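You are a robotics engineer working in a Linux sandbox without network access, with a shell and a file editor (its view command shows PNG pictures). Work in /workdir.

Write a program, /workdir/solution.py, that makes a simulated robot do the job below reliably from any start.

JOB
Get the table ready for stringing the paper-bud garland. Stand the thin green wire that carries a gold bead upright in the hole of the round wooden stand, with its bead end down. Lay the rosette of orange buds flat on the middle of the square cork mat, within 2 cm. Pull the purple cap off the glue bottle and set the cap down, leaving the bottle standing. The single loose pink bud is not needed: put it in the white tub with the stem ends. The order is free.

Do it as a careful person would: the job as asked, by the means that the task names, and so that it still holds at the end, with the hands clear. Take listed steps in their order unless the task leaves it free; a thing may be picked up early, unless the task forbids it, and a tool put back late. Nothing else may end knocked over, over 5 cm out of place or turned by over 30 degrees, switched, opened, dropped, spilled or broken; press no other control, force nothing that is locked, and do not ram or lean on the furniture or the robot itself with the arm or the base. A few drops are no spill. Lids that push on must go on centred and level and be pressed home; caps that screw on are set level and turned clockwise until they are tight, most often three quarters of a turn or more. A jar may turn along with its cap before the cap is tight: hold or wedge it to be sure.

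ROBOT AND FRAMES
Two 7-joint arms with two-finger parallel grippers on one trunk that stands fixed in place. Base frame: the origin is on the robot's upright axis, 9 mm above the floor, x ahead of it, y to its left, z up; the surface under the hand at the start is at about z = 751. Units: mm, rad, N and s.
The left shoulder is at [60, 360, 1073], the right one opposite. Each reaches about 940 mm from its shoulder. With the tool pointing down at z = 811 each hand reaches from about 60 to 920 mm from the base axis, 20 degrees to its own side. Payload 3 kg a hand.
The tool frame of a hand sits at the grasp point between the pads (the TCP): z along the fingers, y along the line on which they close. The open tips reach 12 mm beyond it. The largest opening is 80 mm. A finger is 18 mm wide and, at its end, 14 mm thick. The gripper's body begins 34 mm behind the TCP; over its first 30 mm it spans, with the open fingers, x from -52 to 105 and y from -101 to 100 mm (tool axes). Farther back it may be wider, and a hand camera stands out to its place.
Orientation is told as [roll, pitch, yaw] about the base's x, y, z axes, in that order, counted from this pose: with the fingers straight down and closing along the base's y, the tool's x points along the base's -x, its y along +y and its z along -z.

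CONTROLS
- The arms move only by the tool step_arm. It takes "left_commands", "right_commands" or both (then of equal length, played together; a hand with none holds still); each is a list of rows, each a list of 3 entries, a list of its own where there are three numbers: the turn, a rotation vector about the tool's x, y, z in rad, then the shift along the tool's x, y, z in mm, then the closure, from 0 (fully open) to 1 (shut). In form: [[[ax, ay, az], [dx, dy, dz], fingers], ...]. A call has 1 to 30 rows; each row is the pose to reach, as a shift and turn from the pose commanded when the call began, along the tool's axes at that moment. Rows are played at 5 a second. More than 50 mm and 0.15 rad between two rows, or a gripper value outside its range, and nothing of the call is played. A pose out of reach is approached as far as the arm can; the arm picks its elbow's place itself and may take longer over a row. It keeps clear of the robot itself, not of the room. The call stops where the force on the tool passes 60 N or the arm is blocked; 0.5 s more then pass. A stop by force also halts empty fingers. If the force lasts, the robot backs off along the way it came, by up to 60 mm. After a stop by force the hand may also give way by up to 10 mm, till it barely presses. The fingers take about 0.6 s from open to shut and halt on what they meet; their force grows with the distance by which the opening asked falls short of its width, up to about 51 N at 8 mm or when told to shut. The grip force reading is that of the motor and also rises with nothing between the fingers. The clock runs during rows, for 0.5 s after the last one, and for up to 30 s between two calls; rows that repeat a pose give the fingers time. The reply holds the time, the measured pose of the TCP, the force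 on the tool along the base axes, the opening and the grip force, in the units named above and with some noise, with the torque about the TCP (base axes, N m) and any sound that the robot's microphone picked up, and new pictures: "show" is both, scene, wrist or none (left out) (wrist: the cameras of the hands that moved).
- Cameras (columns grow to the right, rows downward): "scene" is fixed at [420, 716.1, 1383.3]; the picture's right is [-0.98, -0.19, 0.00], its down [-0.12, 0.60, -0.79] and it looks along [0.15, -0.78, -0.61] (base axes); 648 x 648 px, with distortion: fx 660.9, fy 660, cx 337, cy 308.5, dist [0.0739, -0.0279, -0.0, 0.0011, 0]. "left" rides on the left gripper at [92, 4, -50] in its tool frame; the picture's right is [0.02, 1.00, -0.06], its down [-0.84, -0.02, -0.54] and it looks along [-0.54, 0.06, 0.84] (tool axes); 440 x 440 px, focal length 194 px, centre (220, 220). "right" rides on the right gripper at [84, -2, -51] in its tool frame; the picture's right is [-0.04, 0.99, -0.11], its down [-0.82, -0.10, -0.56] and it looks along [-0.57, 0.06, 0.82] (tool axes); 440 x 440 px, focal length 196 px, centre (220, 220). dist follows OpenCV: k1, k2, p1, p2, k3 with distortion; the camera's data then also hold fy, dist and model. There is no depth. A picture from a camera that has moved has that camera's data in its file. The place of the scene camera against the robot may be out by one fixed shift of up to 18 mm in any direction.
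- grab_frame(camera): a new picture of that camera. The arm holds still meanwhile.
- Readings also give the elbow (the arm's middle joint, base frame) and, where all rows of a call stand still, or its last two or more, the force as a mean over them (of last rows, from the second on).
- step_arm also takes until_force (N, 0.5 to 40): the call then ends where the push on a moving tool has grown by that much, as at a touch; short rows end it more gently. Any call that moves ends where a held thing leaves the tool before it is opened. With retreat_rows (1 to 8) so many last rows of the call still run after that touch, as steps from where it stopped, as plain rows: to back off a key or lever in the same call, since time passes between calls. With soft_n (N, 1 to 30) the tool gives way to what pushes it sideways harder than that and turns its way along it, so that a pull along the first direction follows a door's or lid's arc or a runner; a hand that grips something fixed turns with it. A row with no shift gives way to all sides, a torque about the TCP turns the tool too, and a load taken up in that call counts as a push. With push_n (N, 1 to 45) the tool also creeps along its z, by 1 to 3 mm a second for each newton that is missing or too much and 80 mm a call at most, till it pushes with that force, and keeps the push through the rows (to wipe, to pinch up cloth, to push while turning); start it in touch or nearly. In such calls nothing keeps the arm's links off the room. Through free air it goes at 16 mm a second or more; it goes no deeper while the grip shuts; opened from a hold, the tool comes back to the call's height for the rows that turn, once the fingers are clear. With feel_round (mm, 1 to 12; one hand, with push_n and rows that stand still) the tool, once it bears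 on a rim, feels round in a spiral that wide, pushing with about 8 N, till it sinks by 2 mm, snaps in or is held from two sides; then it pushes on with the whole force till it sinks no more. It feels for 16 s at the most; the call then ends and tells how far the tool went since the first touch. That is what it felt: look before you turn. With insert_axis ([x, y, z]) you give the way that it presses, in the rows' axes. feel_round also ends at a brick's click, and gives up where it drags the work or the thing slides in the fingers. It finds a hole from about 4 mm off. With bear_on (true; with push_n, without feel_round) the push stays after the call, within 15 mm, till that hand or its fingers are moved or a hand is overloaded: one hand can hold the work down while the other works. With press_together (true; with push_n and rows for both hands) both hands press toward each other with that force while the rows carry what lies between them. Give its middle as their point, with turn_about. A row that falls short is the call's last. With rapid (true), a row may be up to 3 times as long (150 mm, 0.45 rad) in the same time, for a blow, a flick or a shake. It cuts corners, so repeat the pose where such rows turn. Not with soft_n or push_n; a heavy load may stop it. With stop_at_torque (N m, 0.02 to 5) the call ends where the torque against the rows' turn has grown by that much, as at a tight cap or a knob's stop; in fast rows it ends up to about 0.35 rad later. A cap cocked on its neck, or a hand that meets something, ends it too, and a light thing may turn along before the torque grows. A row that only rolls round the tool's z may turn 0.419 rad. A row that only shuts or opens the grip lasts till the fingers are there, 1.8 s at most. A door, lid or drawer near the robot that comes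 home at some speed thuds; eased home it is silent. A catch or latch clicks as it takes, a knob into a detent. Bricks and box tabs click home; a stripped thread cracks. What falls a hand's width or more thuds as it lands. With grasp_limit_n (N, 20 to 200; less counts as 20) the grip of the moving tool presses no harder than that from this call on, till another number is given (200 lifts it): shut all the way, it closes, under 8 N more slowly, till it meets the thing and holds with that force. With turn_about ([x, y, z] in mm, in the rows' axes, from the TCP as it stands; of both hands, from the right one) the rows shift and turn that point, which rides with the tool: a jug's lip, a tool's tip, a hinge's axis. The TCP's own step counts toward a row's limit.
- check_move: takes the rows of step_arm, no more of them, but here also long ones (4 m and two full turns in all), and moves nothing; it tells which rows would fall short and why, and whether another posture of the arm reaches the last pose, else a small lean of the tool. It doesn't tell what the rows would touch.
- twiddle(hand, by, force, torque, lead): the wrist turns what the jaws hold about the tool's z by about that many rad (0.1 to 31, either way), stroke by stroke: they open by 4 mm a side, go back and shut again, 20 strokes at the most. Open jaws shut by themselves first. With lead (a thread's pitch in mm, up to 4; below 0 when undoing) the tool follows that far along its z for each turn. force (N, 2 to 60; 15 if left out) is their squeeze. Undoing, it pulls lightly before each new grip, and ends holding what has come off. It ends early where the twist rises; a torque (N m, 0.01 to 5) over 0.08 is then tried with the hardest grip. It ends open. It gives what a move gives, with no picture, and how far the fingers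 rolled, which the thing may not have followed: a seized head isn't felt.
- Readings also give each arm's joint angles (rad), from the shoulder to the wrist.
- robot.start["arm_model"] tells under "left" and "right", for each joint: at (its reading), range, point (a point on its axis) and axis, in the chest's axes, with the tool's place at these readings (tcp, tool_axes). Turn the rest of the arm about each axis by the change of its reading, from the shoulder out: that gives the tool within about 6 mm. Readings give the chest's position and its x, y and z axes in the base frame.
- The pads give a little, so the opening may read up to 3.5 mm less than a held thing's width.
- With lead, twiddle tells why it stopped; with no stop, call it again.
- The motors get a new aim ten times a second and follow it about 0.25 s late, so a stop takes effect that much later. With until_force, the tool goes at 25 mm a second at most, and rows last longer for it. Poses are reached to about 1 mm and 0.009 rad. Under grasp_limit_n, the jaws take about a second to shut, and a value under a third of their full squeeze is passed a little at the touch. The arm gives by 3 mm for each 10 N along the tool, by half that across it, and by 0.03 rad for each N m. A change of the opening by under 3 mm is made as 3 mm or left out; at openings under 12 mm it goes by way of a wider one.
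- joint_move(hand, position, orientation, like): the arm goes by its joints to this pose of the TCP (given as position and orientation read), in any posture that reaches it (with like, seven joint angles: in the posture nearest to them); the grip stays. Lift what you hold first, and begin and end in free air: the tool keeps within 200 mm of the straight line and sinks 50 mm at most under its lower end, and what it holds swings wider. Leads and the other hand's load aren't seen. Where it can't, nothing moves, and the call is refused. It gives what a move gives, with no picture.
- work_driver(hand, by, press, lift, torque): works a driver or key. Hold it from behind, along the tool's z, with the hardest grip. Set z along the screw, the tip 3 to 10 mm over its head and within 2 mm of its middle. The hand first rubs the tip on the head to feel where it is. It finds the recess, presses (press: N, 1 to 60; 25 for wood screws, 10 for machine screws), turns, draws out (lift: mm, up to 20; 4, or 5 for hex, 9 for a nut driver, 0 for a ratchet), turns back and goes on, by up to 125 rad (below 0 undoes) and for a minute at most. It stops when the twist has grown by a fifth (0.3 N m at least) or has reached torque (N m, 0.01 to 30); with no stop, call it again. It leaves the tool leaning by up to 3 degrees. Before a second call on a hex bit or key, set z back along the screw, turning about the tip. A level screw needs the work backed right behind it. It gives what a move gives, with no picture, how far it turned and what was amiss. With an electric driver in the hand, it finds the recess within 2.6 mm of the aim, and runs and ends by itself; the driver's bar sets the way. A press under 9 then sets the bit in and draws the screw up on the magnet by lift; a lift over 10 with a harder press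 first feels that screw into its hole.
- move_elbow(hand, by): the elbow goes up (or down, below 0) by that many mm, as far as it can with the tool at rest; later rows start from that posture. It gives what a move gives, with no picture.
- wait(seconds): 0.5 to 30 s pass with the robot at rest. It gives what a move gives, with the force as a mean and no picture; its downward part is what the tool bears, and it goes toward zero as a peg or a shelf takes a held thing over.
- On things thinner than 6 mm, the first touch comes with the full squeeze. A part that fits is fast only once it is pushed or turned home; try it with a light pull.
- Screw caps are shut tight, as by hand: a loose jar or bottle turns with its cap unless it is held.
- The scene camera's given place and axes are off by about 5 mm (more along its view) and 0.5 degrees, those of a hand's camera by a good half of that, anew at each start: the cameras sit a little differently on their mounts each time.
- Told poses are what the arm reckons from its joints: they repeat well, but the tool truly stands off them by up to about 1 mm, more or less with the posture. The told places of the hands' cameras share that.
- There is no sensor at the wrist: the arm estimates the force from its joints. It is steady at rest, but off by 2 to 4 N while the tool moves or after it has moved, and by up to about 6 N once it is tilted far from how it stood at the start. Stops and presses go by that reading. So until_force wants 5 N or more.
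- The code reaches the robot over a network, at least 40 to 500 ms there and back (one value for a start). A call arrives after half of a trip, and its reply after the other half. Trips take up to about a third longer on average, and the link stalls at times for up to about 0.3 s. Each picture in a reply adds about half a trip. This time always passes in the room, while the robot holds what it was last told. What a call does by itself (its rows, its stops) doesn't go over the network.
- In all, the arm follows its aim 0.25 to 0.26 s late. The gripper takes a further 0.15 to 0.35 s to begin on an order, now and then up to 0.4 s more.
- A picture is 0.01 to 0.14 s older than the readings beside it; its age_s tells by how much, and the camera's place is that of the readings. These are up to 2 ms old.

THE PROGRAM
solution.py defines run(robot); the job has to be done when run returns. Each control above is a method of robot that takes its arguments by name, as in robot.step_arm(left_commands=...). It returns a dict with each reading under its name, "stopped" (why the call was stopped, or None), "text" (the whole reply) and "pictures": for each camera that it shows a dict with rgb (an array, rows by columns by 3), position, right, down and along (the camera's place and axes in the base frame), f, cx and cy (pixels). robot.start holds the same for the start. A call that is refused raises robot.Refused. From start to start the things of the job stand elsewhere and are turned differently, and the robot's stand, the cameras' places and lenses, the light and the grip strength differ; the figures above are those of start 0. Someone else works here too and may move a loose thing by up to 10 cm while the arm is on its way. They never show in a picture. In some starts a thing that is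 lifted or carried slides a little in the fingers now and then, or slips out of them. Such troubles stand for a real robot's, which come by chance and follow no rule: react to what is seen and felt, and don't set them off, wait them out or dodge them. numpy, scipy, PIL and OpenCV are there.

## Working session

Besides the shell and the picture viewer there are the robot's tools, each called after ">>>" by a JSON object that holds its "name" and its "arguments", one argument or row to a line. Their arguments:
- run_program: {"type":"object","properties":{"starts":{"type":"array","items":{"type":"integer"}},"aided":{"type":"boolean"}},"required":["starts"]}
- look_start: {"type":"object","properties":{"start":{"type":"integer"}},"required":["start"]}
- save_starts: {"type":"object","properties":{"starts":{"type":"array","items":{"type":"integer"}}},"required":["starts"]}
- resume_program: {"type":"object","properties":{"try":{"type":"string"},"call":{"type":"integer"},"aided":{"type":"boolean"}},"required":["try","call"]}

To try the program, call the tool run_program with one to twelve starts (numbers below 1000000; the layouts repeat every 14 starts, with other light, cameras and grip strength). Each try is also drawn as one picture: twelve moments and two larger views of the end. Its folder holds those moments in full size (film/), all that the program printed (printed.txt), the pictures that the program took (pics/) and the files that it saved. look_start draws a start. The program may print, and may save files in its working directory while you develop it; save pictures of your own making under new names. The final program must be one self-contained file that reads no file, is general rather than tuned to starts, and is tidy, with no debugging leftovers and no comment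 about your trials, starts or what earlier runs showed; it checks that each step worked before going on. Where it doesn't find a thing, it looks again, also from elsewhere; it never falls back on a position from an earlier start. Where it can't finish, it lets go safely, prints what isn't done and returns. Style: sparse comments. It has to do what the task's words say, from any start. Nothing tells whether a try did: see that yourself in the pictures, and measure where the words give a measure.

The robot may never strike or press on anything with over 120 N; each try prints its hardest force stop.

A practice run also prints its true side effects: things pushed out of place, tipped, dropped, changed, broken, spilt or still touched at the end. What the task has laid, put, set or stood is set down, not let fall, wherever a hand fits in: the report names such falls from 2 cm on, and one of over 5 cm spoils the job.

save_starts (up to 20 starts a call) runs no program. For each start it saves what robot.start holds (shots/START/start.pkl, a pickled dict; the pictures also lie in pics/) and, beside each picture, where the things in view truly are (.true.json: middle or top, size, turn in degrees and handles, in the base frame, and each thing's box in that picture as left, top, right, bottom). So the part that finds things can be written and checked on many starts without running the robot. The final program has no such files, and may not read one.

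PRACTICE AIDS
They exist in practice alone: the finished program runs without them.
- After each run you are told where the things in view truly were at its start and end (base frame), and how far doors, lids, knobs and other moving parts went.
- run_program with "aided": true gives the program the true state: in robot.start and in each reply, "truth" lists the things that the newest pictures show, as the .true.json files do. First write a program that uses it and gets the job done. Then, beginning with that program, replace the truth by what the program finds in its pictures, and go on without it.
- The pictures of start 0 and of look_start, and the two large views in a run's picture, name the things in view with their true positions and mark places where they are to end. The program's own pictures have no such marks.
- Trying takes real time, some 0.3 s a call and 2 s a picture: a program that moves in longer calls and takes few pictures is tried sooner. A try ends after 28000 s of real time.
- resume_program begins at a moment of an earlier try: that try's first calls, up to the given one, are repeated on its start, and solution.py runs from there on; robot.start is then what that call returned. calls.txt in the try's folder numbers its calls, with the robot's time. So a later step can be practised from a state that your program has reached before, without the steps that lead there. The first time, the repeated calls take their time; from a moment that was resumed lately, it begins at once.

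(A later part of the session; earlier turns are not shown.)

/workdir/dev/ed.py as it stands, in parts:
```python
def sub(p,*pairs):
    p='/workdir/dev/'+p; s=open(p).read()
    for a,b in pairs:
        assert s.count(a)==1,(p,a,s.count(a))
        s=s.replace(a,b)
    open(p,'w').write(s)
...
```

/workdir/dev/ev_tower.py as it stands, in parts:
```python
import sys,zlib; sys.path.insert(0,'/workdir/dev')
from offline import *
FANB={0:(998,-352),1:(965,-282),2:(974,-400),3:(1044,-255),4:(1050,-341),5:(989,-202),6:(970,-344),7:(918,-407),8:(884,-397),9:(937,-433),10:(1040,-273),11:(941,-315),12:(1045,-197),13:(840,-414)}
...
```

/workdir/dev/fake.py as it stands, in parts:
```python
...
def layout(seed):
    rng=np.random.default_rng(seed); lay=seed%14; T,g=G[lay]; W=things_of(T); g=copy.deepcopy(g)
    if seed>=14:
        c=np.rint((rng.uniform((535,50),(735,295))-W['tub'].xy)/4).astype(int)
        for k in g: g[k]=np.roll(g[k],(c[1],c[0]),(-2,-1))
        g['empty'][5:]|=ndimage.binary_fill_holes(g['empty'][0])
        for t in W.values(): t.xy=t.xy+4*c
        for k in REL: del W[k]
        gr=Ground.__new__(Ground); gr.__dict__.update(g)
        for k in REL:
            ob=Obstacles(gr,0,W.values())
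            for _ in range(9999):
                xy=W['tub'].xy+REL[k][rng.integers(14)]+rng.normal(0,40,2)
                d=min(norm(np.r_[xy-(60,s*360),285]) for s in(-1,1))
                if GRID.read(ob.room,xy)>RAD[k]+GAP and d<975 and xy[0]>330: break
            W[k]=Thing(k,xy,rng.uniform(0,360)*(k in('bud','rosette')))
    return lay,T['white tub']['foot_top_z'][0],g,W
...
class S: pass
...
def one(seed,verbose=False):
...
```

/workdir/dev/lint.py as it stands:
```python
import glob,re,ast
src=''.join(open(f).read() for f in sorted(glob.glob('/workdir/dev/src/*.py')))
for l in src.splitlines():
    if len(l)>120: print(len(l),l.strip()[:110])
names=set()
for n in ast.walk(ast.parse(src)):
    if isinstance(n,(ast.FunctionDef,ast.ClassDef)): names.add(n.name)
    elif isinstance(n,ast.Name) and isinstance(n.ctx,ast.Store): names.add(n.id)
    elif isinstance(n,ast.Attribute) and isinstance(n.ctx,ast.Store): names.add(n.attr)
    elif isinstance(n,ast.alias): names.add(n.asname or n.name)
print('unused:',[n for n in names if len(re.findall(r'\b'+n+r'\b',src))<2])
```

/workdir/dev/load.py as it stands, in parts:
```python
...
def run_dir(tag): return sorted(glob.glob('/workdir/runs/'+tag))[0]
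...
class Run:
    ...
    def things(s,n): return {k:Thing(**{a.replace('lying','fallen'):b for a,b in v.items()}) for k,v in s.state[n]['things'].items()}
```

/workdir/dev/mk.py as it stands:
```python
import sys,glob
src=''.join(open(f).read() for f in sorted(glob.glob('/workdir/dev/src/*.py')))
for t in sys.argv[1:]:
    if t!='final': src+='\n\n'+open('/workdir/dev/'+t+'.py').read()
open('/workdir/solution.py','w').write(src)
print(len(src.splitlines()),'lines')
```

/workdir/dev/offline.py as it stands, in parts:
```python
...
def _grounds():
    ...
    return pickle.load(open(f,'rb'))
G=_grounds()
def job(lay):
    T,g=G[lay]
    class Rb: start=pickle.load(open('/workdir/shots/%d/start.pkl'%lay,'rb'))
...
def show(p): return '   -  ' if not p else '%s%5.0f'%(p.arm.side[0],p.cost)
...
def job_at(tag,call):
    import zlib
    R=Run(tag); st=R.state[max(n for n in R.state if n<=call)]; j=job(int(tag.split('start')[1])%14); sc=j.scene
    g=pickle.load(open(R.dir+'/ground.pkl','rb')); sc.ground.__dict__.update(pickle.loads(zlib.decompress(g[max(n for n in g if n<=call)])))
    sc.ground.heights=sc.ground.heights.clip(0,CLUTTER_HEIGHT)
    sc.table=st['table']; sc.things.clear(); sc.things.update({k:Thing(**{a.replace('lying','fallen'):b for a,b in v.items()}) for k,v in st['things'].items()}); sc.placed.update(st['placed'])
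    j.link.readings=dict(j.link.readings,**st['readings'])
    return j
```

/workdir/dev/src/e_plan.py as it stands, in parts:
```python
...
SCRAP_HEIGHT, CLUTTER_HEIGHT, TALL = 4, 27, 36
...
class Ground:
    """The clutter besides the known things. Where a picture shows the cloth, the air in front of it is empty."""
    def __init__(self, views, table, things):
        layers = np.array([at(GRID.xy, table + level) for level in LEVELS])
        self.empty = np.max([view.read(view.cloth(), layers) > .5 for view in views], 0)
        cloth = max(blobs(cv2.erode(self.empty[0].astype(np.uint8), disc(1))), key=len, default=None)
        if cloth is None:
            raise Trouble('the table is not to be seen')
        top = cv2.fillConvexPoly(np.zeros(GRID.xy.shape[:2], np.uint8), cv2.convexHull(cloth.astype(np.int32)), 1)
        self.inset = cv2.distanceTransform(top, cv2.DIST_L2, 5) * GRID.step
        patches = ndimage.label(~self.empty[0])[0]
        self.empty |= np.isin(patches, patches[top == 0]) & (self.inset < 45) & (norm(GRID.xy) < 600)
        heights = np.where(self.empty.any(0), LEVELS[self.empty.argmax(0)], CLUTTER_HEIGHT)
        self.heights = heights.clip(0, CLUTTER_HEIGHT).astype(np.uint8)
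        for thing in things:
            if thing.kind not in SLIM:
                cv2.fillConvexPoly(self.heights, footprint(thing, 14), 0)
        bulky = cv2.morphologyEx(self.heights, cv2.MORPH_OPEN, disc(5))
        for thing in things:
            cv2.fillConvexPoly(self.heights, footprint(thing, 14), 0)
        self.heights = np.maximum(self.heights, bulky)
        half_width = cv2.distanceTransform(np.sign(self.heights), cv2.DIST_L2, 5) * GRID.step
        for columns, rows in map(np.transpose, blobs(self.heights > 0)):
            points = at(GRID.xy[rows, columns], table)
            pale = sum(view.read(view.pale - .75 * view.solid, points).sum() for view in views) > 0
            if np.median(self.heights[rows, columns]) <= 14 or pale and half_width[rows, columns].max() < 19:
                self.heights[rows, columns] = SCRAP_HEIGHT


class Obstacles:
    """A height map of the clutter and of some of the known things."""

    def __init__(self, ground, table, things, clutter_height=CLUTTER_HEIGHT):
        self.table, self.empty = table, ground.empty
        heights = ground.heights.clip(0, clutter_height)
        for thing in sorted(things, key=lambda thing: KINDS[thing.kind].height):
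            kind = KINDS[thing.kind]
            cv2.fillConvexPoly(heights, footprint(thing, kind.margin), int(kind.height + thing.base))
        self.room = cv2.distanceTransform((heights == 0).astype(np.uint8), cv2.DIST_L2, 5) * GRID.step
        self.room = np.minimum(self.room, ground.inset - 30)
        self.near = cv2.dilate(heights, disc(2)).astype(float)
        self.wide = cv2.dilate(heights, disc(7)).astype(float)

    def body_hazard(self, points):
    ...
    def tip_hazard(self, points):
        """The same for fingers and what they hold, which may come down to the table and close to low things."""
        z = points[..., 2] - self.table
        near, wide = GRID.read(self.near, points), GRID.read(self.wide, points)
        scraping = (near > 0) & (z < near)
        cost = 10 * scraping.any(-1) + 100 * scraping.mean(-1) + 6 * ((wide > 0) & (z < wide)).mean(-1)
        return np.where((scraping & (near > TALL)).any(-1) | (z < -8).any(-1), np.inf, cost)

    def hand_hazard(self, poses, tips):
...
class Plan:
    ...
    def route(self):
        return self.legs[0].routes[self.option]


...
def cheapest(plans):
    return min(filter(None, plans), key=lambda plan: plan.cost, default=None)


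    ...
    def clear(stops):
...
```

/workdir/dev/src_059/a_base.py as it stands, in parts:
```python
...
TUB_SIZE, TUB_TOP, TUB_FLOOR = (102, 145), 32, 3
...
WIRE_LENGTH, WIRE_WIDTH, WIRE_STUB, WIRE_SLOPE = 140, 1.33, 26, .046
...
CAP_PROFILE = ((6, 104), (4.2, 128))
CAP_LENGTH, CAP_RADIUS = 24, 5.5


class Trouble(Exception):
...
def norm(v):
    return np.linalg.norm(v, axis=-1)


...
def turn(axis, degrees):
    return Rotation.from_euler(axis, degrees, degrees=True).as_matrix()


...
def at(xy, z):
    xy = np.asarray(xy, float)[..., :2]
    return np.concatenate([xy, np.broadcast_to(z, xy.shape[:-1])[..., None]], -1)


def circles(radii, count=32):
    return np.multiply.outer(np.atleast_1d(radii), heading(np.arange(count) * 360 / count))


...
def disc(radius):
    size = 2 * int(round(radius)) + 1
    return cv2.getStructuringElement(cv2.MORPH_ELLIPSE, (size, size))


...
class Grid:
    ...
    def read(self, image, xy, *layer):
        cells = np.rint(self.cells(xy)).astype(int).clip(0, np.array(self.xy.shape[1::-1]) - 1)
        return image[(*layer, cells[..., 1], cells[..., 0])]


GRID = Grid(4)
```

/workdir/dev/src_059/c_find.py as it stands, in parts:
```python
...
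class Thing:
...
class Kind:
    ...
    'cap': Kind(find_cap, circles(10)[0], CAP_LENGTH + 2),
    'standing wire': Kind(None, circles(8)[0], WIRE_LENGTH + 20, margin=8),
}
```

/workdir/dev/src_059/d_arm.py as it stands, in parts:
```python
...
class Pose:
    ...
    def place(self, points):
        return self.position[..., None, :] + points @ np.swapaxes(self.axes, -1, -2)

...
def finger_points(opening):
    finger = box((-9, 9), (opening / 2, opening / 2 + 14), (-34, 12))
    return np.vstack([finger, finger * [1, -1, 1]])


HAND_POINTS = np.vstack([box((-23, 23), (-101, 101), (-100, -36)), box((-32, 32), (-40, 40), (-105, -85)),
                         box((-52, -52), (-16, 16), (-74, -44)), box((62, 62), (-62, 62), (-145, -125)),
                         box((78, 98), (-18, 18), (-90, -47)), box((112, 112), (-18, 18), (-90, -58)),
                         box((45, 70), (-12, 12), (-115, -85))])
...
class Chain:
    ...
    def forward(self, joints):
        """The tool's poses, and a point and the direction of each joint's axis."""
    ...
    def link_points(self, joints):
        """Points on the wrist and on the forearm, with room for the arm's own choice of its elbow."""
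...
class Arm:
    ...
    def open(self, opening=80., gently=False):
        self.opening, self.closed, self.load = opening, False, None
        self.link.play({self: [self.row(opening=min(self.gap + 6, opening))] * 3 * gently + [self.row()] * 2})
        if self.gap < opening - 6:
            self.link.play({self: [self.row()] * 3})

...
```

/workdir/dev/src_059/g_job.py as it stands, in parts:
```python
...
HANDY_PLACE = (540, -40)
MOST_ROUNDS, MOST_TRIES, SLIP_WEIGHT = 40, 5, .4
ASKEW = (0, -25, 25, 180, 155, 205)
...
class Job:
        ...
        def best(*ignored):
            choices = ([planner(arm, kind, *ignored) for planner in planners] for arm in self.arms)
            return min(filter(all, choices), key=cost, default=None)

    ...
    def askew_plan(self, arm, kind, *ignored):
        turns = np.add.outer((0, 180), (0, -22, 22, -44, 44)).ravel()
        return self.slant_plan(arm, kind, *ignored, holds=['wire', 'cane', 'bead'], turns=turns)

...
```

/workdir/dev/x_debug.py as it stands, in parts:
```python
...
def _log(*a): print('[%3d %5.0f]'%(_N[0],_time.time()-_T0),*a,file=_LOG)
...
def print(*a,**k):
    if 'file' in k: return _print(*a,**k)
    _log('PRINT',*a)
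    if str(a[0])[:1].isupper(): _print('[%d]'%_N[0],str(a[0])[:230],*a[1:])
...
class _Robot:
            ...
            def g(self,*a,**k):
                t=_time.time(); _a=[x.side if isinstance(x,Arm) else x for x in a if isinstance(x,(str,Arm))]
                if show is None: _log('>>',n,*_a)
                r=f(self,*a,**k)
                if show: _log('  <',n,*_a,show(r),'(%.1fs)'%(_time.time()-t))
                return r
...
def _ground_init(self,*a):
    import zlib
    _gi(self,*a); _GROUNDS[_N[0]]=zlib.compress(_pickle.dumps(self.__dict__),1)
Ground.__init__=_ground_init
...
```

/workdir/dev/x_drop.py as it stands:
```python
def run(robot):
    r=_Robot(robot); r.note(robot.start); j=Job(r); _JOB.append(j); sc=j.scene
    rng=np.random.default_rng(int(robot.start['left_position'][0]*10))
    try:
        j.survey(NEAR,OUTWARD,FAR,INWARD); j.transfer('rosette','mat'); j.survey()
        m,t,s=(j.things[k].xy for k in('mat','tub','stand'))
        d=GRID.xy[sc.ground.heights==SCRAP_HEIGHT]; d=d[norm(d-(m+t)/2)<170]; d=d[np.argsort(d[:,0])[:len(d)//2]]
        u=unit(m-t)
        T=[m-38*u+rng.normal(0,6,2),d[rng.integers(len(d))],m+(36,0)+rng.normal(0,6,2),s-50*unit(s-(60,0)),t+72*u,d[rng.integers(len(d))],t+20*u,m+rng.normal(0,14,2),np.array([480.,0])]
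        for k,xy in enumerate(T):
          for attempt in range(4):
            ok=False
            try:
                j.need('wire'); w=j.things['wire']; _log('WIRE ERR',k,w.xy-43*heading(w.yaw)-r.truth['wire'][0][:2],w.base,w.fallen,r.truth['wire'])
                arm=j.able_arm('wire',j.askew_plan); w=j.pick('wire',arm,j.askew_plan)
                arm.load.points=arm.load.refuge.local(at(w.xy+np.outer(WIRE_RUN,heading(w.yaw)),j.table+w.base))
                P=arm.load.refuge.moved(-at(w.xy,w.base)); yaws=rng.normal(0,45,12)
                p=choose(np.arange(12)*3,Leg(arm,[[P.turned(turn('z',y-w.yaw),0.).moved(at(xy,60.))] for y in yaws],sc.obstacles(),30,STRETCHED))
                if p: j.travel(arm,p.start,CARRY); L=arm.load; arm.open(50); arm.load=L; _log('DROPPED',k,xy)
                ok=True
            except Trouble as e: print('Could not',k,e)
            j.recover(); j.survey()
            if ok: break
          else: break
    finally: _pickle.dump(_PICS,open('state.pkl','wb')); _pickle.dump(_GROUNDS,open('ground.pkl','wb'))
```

View /workdir/view/a.png

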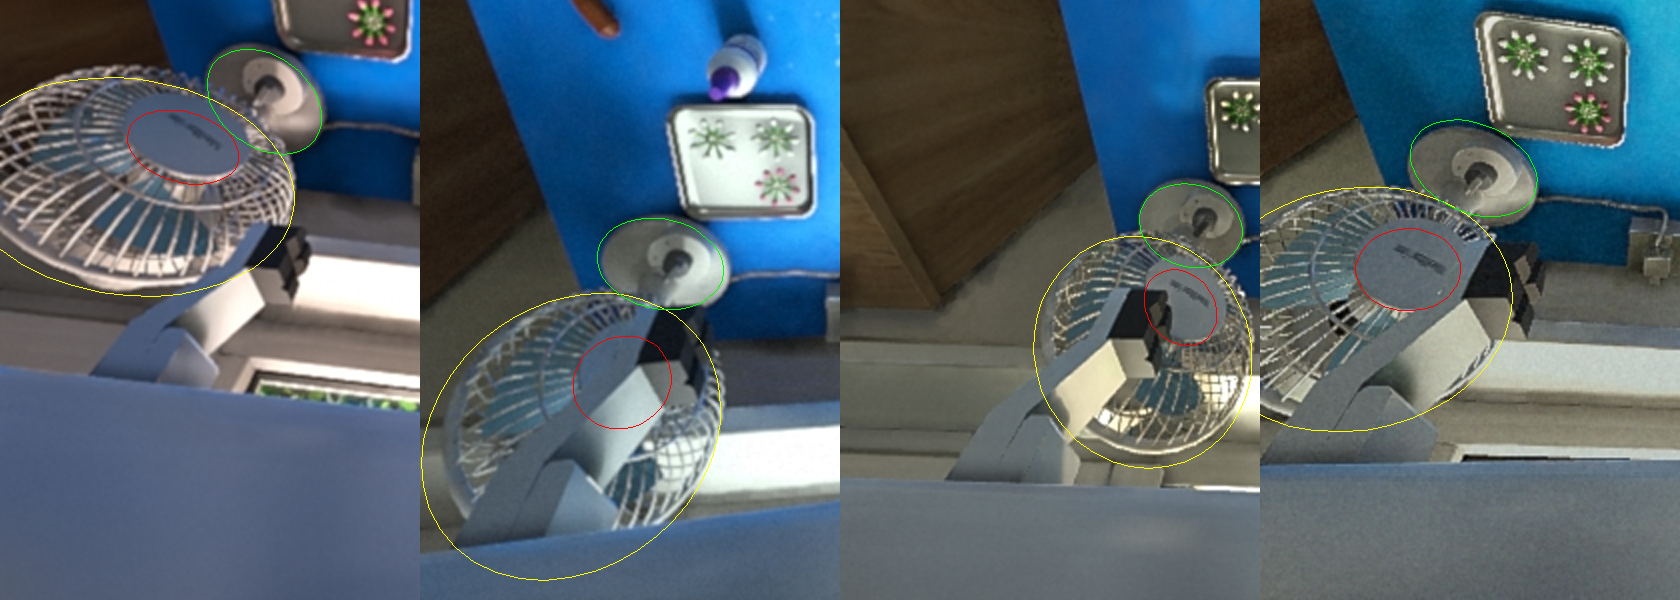

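```bash
cd /workdir/dev && cat > /tmp/e5.py <<'E'
import sys; sys.path.insert(0,'/workdir/dev')
from ed import *
sub('src/a_base.py',("CAP_LENGTH, CAP_RADIUS = 24, 5.5\n","CAP_LENGTH, CAP_RADIUS = 24, 5.5\nFAN_FOOT_RADIUS, FAN_RADIUS, FAN_TOP = 75, 110, 290\n"))
sub('src/c_find.py',("""    'standing wire': Kind(None, circles(8)[0], WIRE_LENGTH + 20, margin=8),
""","""    'standing wire': Kind(None, circles(8)[0], WIRE_LENGTH + 20, margin=8),
    'fan': Kind(None, circles(FAN_RADIUS)[0], FAN_TOP),
"""))
sub('src/e_plan.py',
("""                self.heights[rows, columns] = SCRAP_HEIGHT
""","""                self.heights[rows, columns] = SCRAP_HEIGHT
        self.fans = self.find_fans()

    def find_fans(self):
        \"\"\"The desk fan is the one tall thing about; it is known by its round foot near the table's edge.\"\"\"
        cloth = self.empty[0] & (self.inset > 0)
        places = GRID.xy[~cloth & (self.inset > 20) & (self.inset < 170)]
        inside, around = (GRID.read(cloth, places[:, None, None] + circles(FAN_FOOT_RADIUS + offsets)).mean((1, 2))
                          for offsets in np.array([(-45, -20, -9), (2, 7, 13)]))
        scores = around - 2 * inside
        return [Thing('fan', places[k]) for k in np.argsort(scores)[-1:] if scores[k] > .42]
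"""),
("heights = ground.heights.clip(0, clutter_height)\n        for thing in sorted(things,","heights = ground.heights.clip(0, clutter_height).astype(np.int16)\n        for thing in sorted([*things, *ground.fans],"))
E
python /tmp/e5.py; cd ..; cat > /tmp/t.py <<'E'
import sys,time; sys.path.insert(0,'/workdir/dev')
from ev_tower import *
E=[];new={}
for f in sorted(glob.glob('/tmp/gr/*')):
    tag,n=os.path.basename(f).rsplit('_',1); n=int(n); lay=int(tag.split('start')[1])%14; g=Ground.__new__(Ground); g.__dict__.update(pickle.loads(zlib.decompress(open(f,'rb').read())))
    t=time.time(); g.fans=g.find_fans(); dt=time.time()-t; e=norm(g.fans[0].xy-FANB[lay]) if g.fans else 999; E.append(e)
    if e>15: print(tag,n,e,g.fans)
    if n<14: new[lay]=g.__dict__
print(np.percentile(E,[50,90,100]),dt,sorted(new))
for l in new: new[l]['fans']=[t.xy for t in new[l]['fans']]; G[l]=(G[l][0],new[l])
pickle.dump(G,open('/workdir/dev/grounds.pkl','wb'))
E
cp dev/grounds.pkl /tmp/grounds_old.pkl; python /tmp/t.py; python - <<'E'
s=open('/workdir/dev/offline.py').read()
s=s.replace("G=_grounds()\n","G=_grounds()\nfor _T,_g in G.values(): _g['fans']=[Thing('fan',xy) for xy in _g.get('fans',[])]\n")
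s=s.replace("    sc.ground.heights=sc.ground.heights.clip(0,CLUTTER_HEIGHT)\n","    sc.ground.heights=sc.ground.heights.clip(0,CLUTTER_HEIGHT); sc.ground.fans=sc.ground.find_fans()\n")
open('/workdir/dev/offline.py','w').write(s)
s=open('/workdir/dev/fake.py').read()
s=s.replace("for k in g: g[k]=np.roll(g[k],(c[1],c[0]),(-2,-1))","for k in g: g[k]=np.roll(g[k],(c[1],c[0]),(-2,-1)) if k!='fans' else [replace(t,xy=t.xy+4*c) for t in g[k]]")
open('/workdir/dev/fake.py','w').write(s)
s=open('/workdir/dev/x_debug.py').read()
s=s.replace("_pickle.dumps(self.__dict__),1)","_pickle.dumps(dict(self.__dict__,fans=[])),1); _log('  < fan',[t.xy for t in self.fans])")
open('/workdir/dev/x_debug.py','w').write(s)
E
python dev/lint.py; python dev/mk.py x_debug; (timeout 560 python dev/fake.py 0 7 & timeout 560 python dev/fake.py 7 14; wait) | cut -c1-200
```

```text
048_start124 46 17.029386365926403 [Thing(kind='fan', xy=array([1028., -196.]), yaw=0.0, base=0.0, score=1.0, fallen=False)]
[ 6.71 11.18 17.03] 0.019872188568115234 [0, 1, 2, 3, 4, 5, 6, 7, 8, 9, 10, 11, 12, 13]
unused: ['__getitem__']
2090 lines
7 OK 6s 129 calls 43 hops {}
8 OK 6s 135 calls 49 hops {}
0 OK 14s 227 calls 67 hops {'stand': 30, 'bottle': 1}
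9 OK 6s 130 calls 44 hops {}
10 OK 6s 124 calls 38 hops {}
1 OK 10s 178 calls 47 hops {'bottle': 1}
11 OK 6s 130 calls 44 hops {}
2 OK 13s 216 calls 66 hops {'stand': 22, 'bottle': 1}
12 OK 9s 180 calls 49 hops {'bottle': 1}
3 OK 6s 127 calls 41 hops {}
13 OK 10s 186 calls 59 hops {}
4 OK 8s 167 calls 58 hops {'stand': 23}
5 OK 6s 128 calls 42 hops {}
6 OK 9s 187 calls 50 hops {'bottle': 1}
```

```bash
cd /workdir && cat > dev/fan.py <<'E'
"""fan.py SEED..: closest approach to the fan's cage and to the table's far edge in fake runs"""
import sys; seeds=sys.argv[1:]; sys.argv=['x','0','0']; sys.path.insert(0,'/workdir/dev')
from fake import *
LOG=[]
def wrap(cls,n,arms):
    f=getattr(cls,n)
    def g(s,*a,**k):
        A=arms(s,a); q0=[x.joints for x in A]; r=f(s,*a,**k)
        fr=sys._getframe(1); names=[]
        while fr and fr.f_code.co_name!='do': names.append(fr.f_code.co_name); fr=fr.f_back
        for x,q in zip(A,q0): LOG.append((x,np.linspace(q,x.joints,4),'/'.join(names[::-1][:3])))
        return r
    setattr(cls,n,g)
wrap(Link,'play',lambda s,a:list(a[0])); wrap(Arm,'swing',lambda s,a:[s])
for s in seeds:
    LOG.clear(); j,W=one(int(s)); ax=np.array([.76,-.65,0]); c=at(S.ground.fans[0].xy,S.table+191)-42*ax; best=[];wall=[]
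    for arm,Q,name in LOG:
        p=np.concatenate([arm.chain.forward(Q)[0].place(np.vstack([HAND_POINTS,finger_points(56)])),arm.chain.link_points(Q)],1).reshape(-1,3)
        a=(p-c)@ax; r=norm(p-c-a[:,None]*ax); best.append((int(np.hypot((abs(a)-40).clip(0),(r-92).clip(0)).min()),name))
        p=p[(p[:,0]>800)&(abs(p[:,1])<400)]
        if len(p): wall.append((int(GRID.read(S.ground.inset,p).min()),name))
    print('       fan',min(best),'edge',min(wall))
E
(python dev/fan.py 0 1 2 3 4 5 6 > /tmp/a & python dev/fan.py 7 8 9 10 11 12 13 > /tmp/b; wait); cat /tmp/a /tmp/b | paste - - | cut -c1-3,24-
```

```text
0 Oops {'stand': 30, 'bottle': 1}	       fan (71, 'stand_wire/move/move') edge (132, 'stand_wire/withdraw/move')
1 Oops {'bottle': 1}	       fan (54, 'return_bottle/carry_bottle/move') edge (20, 'return_bottle/carry_bottle/move')
2 Oops {'stand': 22, 'bottle': 1}	       fan (91, 'stand_wire/withdraw/move') edge (188, 'stand_wire/<lambda>/move')
3 Ops {}	       fan (155, 'uncap/pull_cap/move') edge (272, 'stand_wire/<lambda>/move')
4 Ops {'stand': 23}	       fan (112, 'stand_wire/draw_stand_nearer/move') edge (219, 'stand_wire/draw_stand_nearer/move')
5 Ops {}	7 OK 6s 129 calls 43 hops {}
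   /rest_cap/set_down') edge (172, 'stand_wire/<lambda>/move')	8 OK 6s 135 calls 49 hops {}
   /pull_cap/nudge') edge (136, 'stand_wire/<lambda>/move')	9 OK 6s 130 calls 44 hops {}Traceback (most recent call last):
  File "/workdir/dev/fan.py", line 22, in <module>
    print('       fan',min(best),'edge',min(wall))
                                        ~~~^^^^^^
ValueError: min() iterable argument is empty
Traceback (most recent call last):
  File "/workdir/dev/fan.py", line 22, in <module>
    print('       fan',min(best),'edge',min(wall))
                                        ~~~^^^^^^
ValueError: min() iterable argument is empty
```

```bash
cd /workdir && sed -i 's/min(wall))/min(wall,default=0))/' dev/fan.py; (python dev/fan.py 5 6 7 8 > /tmp/a & python dev/fan.py 9 10 11 12 13 > /tmp/b; wait); cat /tmp/a /tmp/b | paste - - | cut -c1-3,26-
```

```text
5 O {}	       fan (147, 'survey/survey/go_both') edge 0
6 O {'bottle': 1}	       fan (51, 'return_bottle/carry_bottle/move') edge (276, 'stand_wire/<lambda>/move')
7 O {}	       fan (145, 'uncap/rest_cap/set_down') edge (172, 'stand_wire/<lambda>/move')
8 O {}	       fan (103, 'uncap/pull_cap/nudge') edge (136, 'stand_wire/<lambda>/move')
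9 O {}	       fan (195, 'survey/survey/go_both') edge 0
10 s {}	       fan (196, 'survey/survey/go_both') edge (176, 'stand_wire/<lambda>/move')
11 s {}	       fan (99, 'uncap/rest_cap/set_down') edge (180, 'stand_wire/<lambda>/move')
12 s {'bottle': 1}	       fan (122, 'return_bottle/carry_bottle/move') edge (0, 'return_bottle/carry_bottle/move')
13 ps {}	       fan (39, 'survey/park/travel') edge (76, 'return_bottle/carry_bottle/move')
```

```bash
cd /workdir && sed -i 's/arm.open(50); arm.load=L;/arm.open(50); arm.load=L; arm.closed=True;/' dev/x_drop.py; python dev/mk.py x_debug x_drop
```

```text
2117 lines
```

>>> {"name": "run_program", "arguments": {
  "starts": [134,151,141],
  "aided": true
}}

```text
start 134: the program ran to its end; ended at 997 s after 480 calls; force stops 0; side effects: none; picture: runs/060_start134/film.png
truly, at the start (base frame, mm): garland wire middle [353.0, 48.0, 770.0], turned -102.0 degrees; wire stand middle [892.0, 59.0, 780.0], turned -121.0 degrees; bud rosette middle [381.0, 126.0, 770.0], turned -54.0 degrees; cork mat top [573.0, -63.0, 772.0], turned -111.0 degrees; glue bottle middle [562.0, -259.0, 828.0], turned 0.0 degrees; dyed paper bud middle [409.0, 233.0, 768.0], turned -37.0 degrees; white tub middle [627.0, 129.0, 782.0], turned -92.0 degrees; glue cap middle [562.0, -259.0, 881.0], turned 0.0 degrees; short-stemmed paper bud middle [685.0, 246.0, 774.0], turned 83.0 degrees; short-stemmed paper bud middle [680.0, 253.0, 775.0], turned -47.0 degrees; short-stemmed paper bud middle [663.0, 264.0, 774.0], turned 113.0 degrees; long-stemmed paper bud middle [723.0, 218.0, 773.0], turned -21.0 degrees; long-stemmed paper bud middle [725.0, 223.0, 773.0], turned -38.0 degrees; short-stemmed paper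 bud middle [668.0, 271.0, 773.0], turned -59.0 degrees; short-stemmed paper bud middle [690.0, 266.0, 774.0], turned -125.0 degrees; long-stemmed paper bud middle [730.0, 240.0, 773.0], turned -8.0 degrees
truly, at the end (base frame, mm): garland wire middle [563.0, 53.0, 770.0], turned -86.0 degrees; wire stand middle [892.0, 59.0, 780.0], turned -121.0 degrees; bud rosette middle [571.0, -69.0, 776.0], turned -79.0 degrees; cork mat top [571.0, -68.0, 772.0], turned -112.0 degrees; glue bottle middle [562.0, -259.0, 828.0], turned 0.0 degrees; white tub middle [626.0, 128.0, 782.0], turned -92.0 degrees; awl middle [496.0, -387.0, 773.0], turned -93.0 degrees; glue cap middle [562.0, -259.0, 881.0], turned 0.0 degrees; steel dish middle [583.0, 485.0, 779.0], turned -93.0 degrees; printed card strip middle [617.0, 634.0, 766.0], turned -89.0 degrees; paper drawer middle [418.0, 545.0, 662.0], slid to 59.7 (shut 0.0, open 300.0); medium-stemmed paper bud middle [651.0, 350.0, 773.0], turned 20.0 degrees; long-stemmed paper bud middle [656.0, 325.0, 773.0], turned -54.0 degrees; punch button middle [734.0, 552.0, 810.0], slid to -0.0 (shut 0.0, open 8.0); medium-stemmed paper bud middle [663.0, 328.0, 773.0], turned -74.0 degrees
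truly, parts that move: desk fan vanes turns from 0 (shut) to 180 (open) degrees: 0 at the start, 0 to 0 on the way, 0 at the end; paper drawer slides from 0 (shut) to 300 (open) mm: 59.7 at the start, 59.7 to 59.7 on the way, 59.7 at the end; punch button slides from 0 (shut) to 8 (open) mm: -0 at the start, -0 to -0 on the way, -0 at the end; desk fan speed dial turns from 0 (shut) to 120 (open) degrees: 0 at the start, 0 to 0 on the way, 0 at the end
[111] Could not 1 the fingers did not get down beside the wire
[148] Could not 1 the fingers did not get down beside the wire
[185] Could not 1 the fingers did not get down beside the wire
[384] Could not 5 the fingers did not get down beside the wire
[411] Could not 5 the fingers did not get down beside the wire
[438] Could not 5 the fingers did not get down beside the wire
[465] Could not 5 the fingers did not get down beside the wire

start 151: the program ran to its end; ended at 998 s after 598 calls; force stops 0; side effects: none; picture: runs/060_start151/film.png
truly, at the start (base frame, mm): garland wire middle [387.0, 83.0, 764.0], turned -100.0 degrees; wire stand middle [843.0, -60.0, 774.0], turned -76.0 degrees; bud rosette middle [397.0, -120.0, 764.0], turned 109.0 degrees; cork mat top [594.0, 10.0, 766.0], turned -88.0 degrees; glue bottle middle [600.0, -109.0, 822.0], turned -12.0 degrees; dyed paper bud middle [541.0, 341.0, 763.0], turned 50.0 degrees; white tub middle [626.0, 215.0, 776.0], turned -88.0 degrees; glue cap middle [600.0, -109.0, 876.0], turned -12.0 degrees; awl middle [554.0, -329.0, 768.0], turned -90.0 degrees; cork mat middle [594.0, 10.0, 763.0], turned -85.0 degrees; medium-stemmed paper bud middle [684.0, 339.0, 768.0], turned 59.0 degrees; long-stemmed paper bud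 middle [703.0, 323.0, 768.0], turned -15.0 degrees; medium-stemmed paper bud middle [707.0, 329.0, 768.0], turned -35.0 degrees; short-stemmed paper bud middle [725.0, 284.0, 768.0], turned -109.0 degrees; medium-stemmed paper bud middle [700.0, 384.0, 768.0], turned -70.0 degrees; medium-stemmed paper bud middle [724.0, 373.0, 768.0], turned 72.0 degrees
truly, at the end (base frame, mm): garland wire middle [621.0, 229.0, 778.0], turned 68.0 degrees; wire stand middle [843.0, -60.0, 774.0], turned -76.0 degrees; bud rosette middle [592.0, 6.0, 770.0], turned 115.0 degrees; cork mat top [595.0, 6.0, 766.0], turned -87.0 degrees; glue bottle middle [600.0, -109.0, 822.0], turned -12.0 degrees; dyed paper bud middle [541.0, 341.0, 763.0], turned 50.0 degrees; white tub middle [627.0, 199.0, 776.0], turned -89.0 degrees; steel dish middle [594.0, 547.0, 774.0], turned -90.0 degrees; awl middle [554.0, -329.0, 768.0], turned -90.0 degrees; printed card strip middle [620.0, 697.0, 761.0], turned -86.0 degrees; medium-stemmed paper bud middle [696.0, 411.0, 768.0], turned -41.0 degrees
truly, parts that move: desk fan vanes turns from 0 (shut) to 180 (open) degrees: 0 at the start, 0 to 0 on the way, 0 at the end
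[107] Could not 1 the fingers did not get down beside the wire
[144] Could not 1 the fingers did not get down beside the wire
[181] Could not 1 the fingers did not get down beside the wire
[449] Could not 7 the fingers did not get down beside the wire
[484] Could not 7 the fingers did not get down beside the wire
[540] Could not 7 the wire is not to be seen
[590] Could not 7 the wire is not to be seen

start 141: the program ran to its end; ended at 1183 s after 671 calls; force stops 0; side effects: none; picture: runs/060_start141/film.png
truly, at the start (base frame, mm): garland wire middle [426.0, 105.0, 768.0], turned -102.0 degrees; wire stand middle [857.0, 16.0, 778.0], turned -86.0 degrees; bud rosette middle [391.0, -43.0, 768.0], turned 36.0 degrees; cork mat top [612.0, 15.0, 770.0], turned -79.0 degrees; glue bottle middle [749.0, -305.0, 826.0], turned 161.0 degrees; dyed paper bud middle [427.0, 307.0, 767.0], turned -49.0 degrees; white tub middle [639.0, 212.0, 780.0], turned -80.0 degrees; glue cap middle [749.0, -305.0, 880.0], turned 161.0 degrees; awl middle [588.0, -311.0, 772.0], turned -89.0 degrees; bud rosette middle [792.0, -208.0, 772.0], turned -72.0 degrees; desk fan vanes middle [938.0, -259.0, 955.0], turned to 0.0 degrees (shut 0.0, open 180.0); bud rosette middle [790.0, -142.0, 772.0], turned -89.0 degrees; steel tray middle [820.0, -175.0, 771.0], turned -89.0 degrees; bud rosette middle [849.0, -142.0, 772.0], turned -55.0 degrees; medium-stemmed paper bud middle [699.0, 360.0, 772.0], turned 61.0 degrees; long-stemmed paper bud middle [719.0, 344.0, 772.0], turned -13.0 degrees
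truly, at the end (base frame, mm): garland wire middle [439.0, 21.0, 768.0], turned -112.0 degrees; wire stand middle [857.0, 16.0, 778.0], turned -86.0 degrees; bud rosette middle [615.0, 26.0, 774.0], turned 42.0 degrees; cork mat top [616.0, 22.0, 770.0], turned -78.0 degrees; glue bottle middle [749.0, -305.0, 826.0], turned 161.0 degrees; dyed paper bud middle [427.0, 307.0, 767.0], turned -49.0 degrees; white tub middle [641.0, 201.0, 780.0], turned -86.0 degrees; steel dish middle [604.0, 566.0, 779.0], turned -89.0 degrees; awl middle [588.0, -311.0, 772.0], turned -89.0 degrees; medium-stemmed paper bud middle [709.0, 433.0, 772.0], turned -39.0 degrees
truly, parts that move: desk fan vanes turns from 0 (shut) to 180 (open) degrees: 0 at the start, 0 to 0 on the way, 0 at the end; thread drawer slides from 0 (shut) to 300 (open) mm: 0 at the start, 0 to 0 on the way, 0 at the end
[105] Could not 1 the fingers did not get down beside the wire
[142] Could not 1 the fingers did not get down beside the wire
[179] Could not 1 the fingers did not get down beside the wire
[320] Could not 3 the wire is not to be seen
[396] Could not 4 the fingers did not shut on the wire
[467] Could not 5 the fingers did not get down beside the wire
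[573] Could not 7 the fingers did not get down beside the wire
```

```bash
cd /workdir && for s in 134 151 141; do echo == $s; grep -E "WIRE ERR|touch_down|DROPPED|Could not" runs/060_start$s/trace.txt | cut -c1-4,13-130 | head -42 | sed 's/Could not . the fingers //' | tail -n +5; done | cut -c1-110
```

```text
== 134
[ 74DROPPED 0 [573.6 -23.9]
[103WIRE ERR 1 [-2.3  1. ] 6 True ([534.0, -47.0, 774.0], -59.0, 96)
[111  < touch_down right 5.6 (10.1s)
[111PRINT did not get down beside the wire
[140WIRE ERR 1 [-2.5 -0.4] 6 True ([535.0, -47.0, 774.0], -59.0, 96)
[148  < touch_down right 5.2 (11.5s)
[148PRINT did not get down beside the wire
[177WIRE ERR 1 [-2.5  0.1] 6 True ([534.0, -48.0, 774.0], -59.0, 96)
[185  < touch_down right 5.7 (9.9s)
[185PRINT did not get down beside the wire
[214WIRE ERR 1 [-1.7 -0.6] 6 True ([534.0, -49.0, 774.0], -59.0, 96)
[221  < touch_down left -0.2 (8.1s)
[227DROPPED 1 [664.  -8.]
[256WIRE ERR 2 [-1.5  0.8] 0 True ([624.0, -4.0, 770.0], -98.0, 93)
[263  < touch_down right 0.7 (5.9s)
[268DROPPED 2 [610.3 -68.4]
[297WIRE ERR 3 [-1.8  3.3] 6 True ([585.0, -36.0, 775.0], -148.0, 94)
[305  < touch_down right 4.5 (9.8s)
[314  < touch_down right 0.8 (10.0s)
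[343WIRE ERR 4 [-1.2  0.9] 6 True ([601.0, -34.0, 774.0], 170.0, 96)
[351  < touch_down right 4.4 (10.8s)
[357DROPPED 4 [607.6  59.2]
[372WIRE ERR 5 [-1.2  0.6] 0 False ([563.0, 53.0, 770.0], -86.0, 93)
[384  < touch_down left 31.3 (7.9s)
[384PRINT did not get down beside the wire
[399WIRE ERR 5 [-1.6  0.5] 0 False ([563.0, 53.0, 770.0], -86.0, 93)
[411  < touch_down left 30.9 (8.5s)
[411PRINT did not get down beside the wire
[426WIRE ERR 5 [-1.1 -0.1] 0 False ([563.0, 53.0, 770.0], -86.0, 93)
[438  < touch_down left 30.8 (6.8s)
[438PRINT did not get down beside the wire
[453WIRE ERR 5 [-1.2  0.8] 0 False ([563.0, 53.0, 770.0], -86.0, 93)
[465  < touch_down left 30.9 (7.6s)
[465PRINT did not get down beside the wire
== 151
[ 70DROPPED 0 [606.1  51. ]
[ 99WIRE ERR 1 [-1.9 -1.3] 6 True ([564.0, 68.0, 768.0], -112.0, 96)
[107  < touch_down left 6.7 (8.7s)
[107PRINT did not get down beside the wire
[136WIRE ERR 1 [-2.5 -1. ] 6 True ([565.0, 68.0, 768.0], -112.0, 96)
[144  < touch_down left 6.2 (8.0s)
[144PRINT did not get down beside the wire
[173WIRE ERR 1 [-3.4 -1.7] 6 True ([565.0, 67.0, 768.0], -112.0, 96)
[181  < touch_down left 6.4 (10.0s)
[181PRINT did not get down beside the wire
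[210WIRE ERR 1 [-2.  -0.3] 6 True ([564.0, 66.0, 768.0], -112.0, 96)
[217  < touch_down left 0.2 (10.2s)
[223DROPPED 1 [648. 116.]
[238WIRE ERR 2 [-1.6  3. ] 0 False ([631.0, 135.0, 783.0], -174.0, 72)
[249  < touch_down left 0.3 (4.1s)
[254DROPPED 2 [627.8  14.9]
[283WIRE ERR 3 [-2.7 -0.7] 0 True ([624.0, -35.0, 768.0], 109.0, 89)
[290  < touch_down left -0.2 (4.7s)
[298  < touch_down left 0.0 (9.2s)
[331WIRE ERR 4 [-2.1 -0.3] 0 True ([624.0, -33.0, 768.0], 110.0, 89)
[338  < touch_down left 0.2 (4.3s)
[343DROPPED 4 [614.8 143.8]
[358WIRE ERR 5 [-1.   1.1] 0 False ([553.0, 105.0, 765.0], 71.0, 93)
[369  < touch_down left 0.1 (4.1s)
[374DROPPED 5 [660. 120.]
[403WIRE ERR 6 [-0.6 -0.4] 0 True ([644.0, 81.0, 767.0], -43.0, 90)
[410  < touch_down left 0.4 (5.2s)
[415DROPPED 6 [622.7 195.2]
[442WIRE ERR 7 [-0.8 -5. ] 3 True ([611.0, 212.0, 778.0], 76.0, 77)
[449  < touch_down left 21.7 (41.9s)
[449PRINT did not get down beside the wire
[476WIRE ERR 7 [ 0.3 -5. ] 3 True ([618.0, 245.0, 778.0], 78.0, 76)
[484  < touch_down left 10.9 (19.3s)
[484PRINT did not get down beside the wire
[540PRINT Could not 7 the wire is not to be seen
[590PRINT Could not 7 the wire is not to be seen
== 141
[ 68DROPPED 0 [617.5  53.1]
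[ 97WIRE ERR 1 [-1.9 -0.2] 6 True ([578.0, 73.0, 772.0], -117.0, 96)
[105  < touch_down right 5.0 (10.1s)
[105PRINT did not get down beside the wire
[134WIRE ERR 1 [-4.  -2.5] 6 True ([579.0, 73.0, 772.0], -117.0, 96)
[142  < touch_down left 5.6 (9.8s)
[142PRINT did not get down beside the wire
[171WIRE ERR 1 [-3.6 -0.3] 6 True ([579.0, 73.0, 772.0], -117.0, 96)
[179  < touch_down left 5.5 (9.1s)
[179PRINT did not get down beside the wire
[208WIRE ERR 1 [-3.  -1.4] 6 True ([579.0, 72.0, 772.0], -117.0, 96)
[215  < touch_down left 0.3 (7.0s)
[221DROPPED 1 [720. 140.]
[250WIRE ERR 2 [-2.3 -0.4] 0 True ([686.0, 104.0, 768.0], -93.0, 93)
[257  < touch_down left 0.8 (4.8s)
[262DROPPED 2 [643.8  17.8]
[320PRINT Could not 3 the wire is not to be seen
[342WIRE ERR 3 [ 3.  -2.1] 6 True ([606.0, 33.0, 775.0], -108.0, 91)
[349  < touch_down left -0.7 (7.4s)
[358  < touch_down left -0.6 (10.0s)
[387WIRE ERR 4 [ 9.2 -4.3] 6 True ([607.0, 35.0, 775.0], -101.0, 92)
[394  < touch_down right -1.2 (7.1s)
[396PRINT did not shut on the wire
[426WIRE ERR 4 [-3.8  0.7] 6 True ([607.0, 34.0, 775.0], -100.0, 92)
[434  < touch_down left 4.5 (10.0s)
[440DROPPED 4 [629.4 139.8]
[455WIRE ERR 5 [-0.4 -0. ] 0 False ([569.0, 111.0, 768.0], -88.0, 93)
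[467  < touch_down left 5.5 (6.2s)
[467PRINT did not get down beside the wire
[482WIRE ERR 5 [-0.5 -0.3] 0 False ([569.0, 111.0, 768.0], -88.0, 93)
[493  < touch_down left -0.6 (4.9s)
[498DROPPED 5 [724. 108.]
[527WIRE ERR 6 [-2.9 -1.5] 0 True ([690.0, 86.0, 771.0], -57.0, 90)
[534  < touch_down left 0.9 (4.2s)
[539DROPPED 6 [636.1 191.4]
[567WIRE ERR 7 [-1.7 -6.9] 3 True ([600.0, 178.0, 789.0], -77.0, 71)
[573  < touch_down left None (8.7s)
[573PRINT did not get down beside the wire
```

```bash
cd /workdir && cat > /tmp/t.py <<'E'
import sys; sys.path.insert(0,'/workdir/dev')
from offline import *
import re
for s,c in((134,103),(151,99),(141,97),(134,372),(134,297),(134,343),(141,426),(141,455)):
    tag='060_start%d'%s; j=job_at(tag,c)
    l=[l for l in open(run_dir(tag)+'/trace.txt') if l.startswith('[%3d'%c) and 'locate wire' in l][-1]; v=eval(l[l.index('(['):l.rindex('(')])
    j.things['wire']=Thing('wire',np.array(v[0]),v[1],v[2])
    p=cheapest(j.askew_plan(a,'wire') for a in j.arms); f=p.route[-1].place(finger_points(25)); f=f[f[:,2]<j.table+34]; low=f[f[:,2]<j.table+15]; t=j.things['tub']
    print(s,c,show(p),p.option,'rosette',(norm(low[:,:2]-j.things['rosette'].xy).min()-26.5).round(1),'tub',(abs((f[:,:2]-t.xy)@turn('z',t.yaw)[:2,:2])-np.divide(TUB_SIZE,2)).max(1).min().round(1))
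E
python /tmp/t.py; cd dev; python - <<'E'
from ed import *
sub('src/e_plan.py',
("""        self.near = cv2.dilate(heights, disc(2)).astype(float)
        self.wide = cv2.dilate(heights, disc(7)).astype(float)
""","""        self.exact, self.near, self.wide = (cv2.dilate(heights, disc(radius)).astype(float) for radius in (0, 2, 7))
"""),
("""        near, wide = GRID.read(self.near, points), GRID.read(self.wide, points)
""","""        exact, near, wide = (GRID.read(heights, points) for heights in (self.exact, self.near, self.wide))
"""),
("""(z < wide)).mean(-1)
""","""(z < wide)).mean(-1)
        cost += 30 * ((exact > SCRAP_HEIGHT) & (z < exact)).any(-1)
"""))
sub('src/g_job.py',("MOST_ROUNDS, MOST_TRIES, SLIP_WEIGHT = 40, 5, .4","MOST_ROUNDS, MOST_TRIES, SLIP_WEIGHT = 50, 7, .5"))
E
cd ..; echo; python /tmp/t.py; grep -n "def disc" -A3 dev/src/a_base.py
```

```text
134 103 r   46 50 rosette -14.4 tub 77.9
151 99 l   41 50 rosette -12.1 tub 83.0
141 97 l   41 50 rosette -15.0 tub 73.4
134 372 r   74 40 rosette 79.5 tub -7.7
134 297 r   44 50 rosette -12.9 tub 122.2
134 343 r   44 50 rosette -17.2 tub 144.3
141 426 l   46 50 rosette -7.9 tub 111.3
141 455 l   32 40 rosette 23.9 tub 27.8

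134 103 r   76 50 rosette -14.4 tub 77.9
151 99 l   71 50 rosette -12.1 tub 83.0
141 97 l   71 50 rosette -15.0 tub 73.4
134 372 r  104 40 rosette 79.5 tub -7.7
134 297 r   74 50 rosette -12.9 tub 122.2
134 343 r   74 50 rosette -17.2 tub 144.3
141 426 l   64 34 rosette 5.1 tub 109.2
141 455 r   34 12 rosette 32.4 tub 29.3
101:def disc(radius):
102-    size = 2 * int(round(radius)) + 1
103-    return cv2.getStructuringElement(cv2.MORPH_ELLIPSE, (size, size))
104-
```

```bash
cd /workdir && python dev/lint.py; python dev/mk.py x_debug; (timeout 560 python dev/fake.py 0 25 & timeout 560 python dev/fake.py 25 50; wait) | cut -c1-200 | sort -n | awk '{printf "%s | ", $0} END {print ""}' | sed 's/ calls//g; s/ hops//g'
```

```text
unused: ['__getitem__']
2090 lines
0 OK 15s 227 67 {'stand': 30, 'bottle': 1} | 1 OK 11s 178 47 {'bottle': 1} | 2 OK 14s 216 66 {'stand': 22, 'bottle': 1} | 3 OK 6s 127 41 {} | 4 OK 8s 167 58 {'stand': 23} | 5 OK 6s 128 42 {} | 6 OK 10s 187 50 {'bottle': 1} |      7x pull the cap off and set it down: the bottle is out of reach. @uncap/carry_bottle/approach | 7 OK 6s 129 43 {} | 8 OK 6s 135 49 {} | 9 OK 6s 130 44 {} | 10 OK 6s 124 38 {} | 11 OK 6s 130 44 {} | 12 OK 9s 180 49 {'bottle': 1} | 13 OK 10s 186 59 {} | 14 OK 15s 198 50 {'bottle': 1} | 15 OK 6s 124 38 {} | 16 OK 6s 127 41 {} | 17 OK 6s 131 45 {} | 18 OK 6s 126 40 {} | 19 OK 6s 126 40 {} | 20 OK 19s 190 64 {'bottle': 1} | 21 OK 6s 126 40 {} | 22 OK 6s 132 46 {} | 23 OK 6s 127 41 {} | 24 OK 6s 135 49 {} | 25 OK 6s 128 42 {} | 26 OK 17s 179 48 {} | 27 OK 6s 127 41 {} | 28 OK 8s 161 52 {'stand': 24} | 29 OK 6s 129 43 {} | 30 OK 17s 197 57 {'bottle': 1} | 31 OK 10s 185 48 {'bottle': 1} | 32 OK 6s 130 44 {} | 33 OK 6s 132 46 {} | 34 OK 6s 143 57 {} | 35 OK 6s 132 46 {} | 36 OK 6s 134 48 {} | 37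 OK 6s 126 40 {} | 38 OK 6s 145 59 {} | 39 OK 10s 199 62 {'bottle': 15} | 40 FAIL 16s 111 26 {}  | 41 OK 6s 130 44 {} | 42 OK 6s 131 45 {} | 43 OK 10s 191 52 {'bottle': 1} | 44 OK 6s 132 46 {} | 45 OK 6s 129 43 {} | 46 OK 22s 234 58 {'bottle': 1} | 47 OK 10s 172 53 {} | 48 OK 6s 132 46 {} | 49 OK 6s 124 38 {} | 
```

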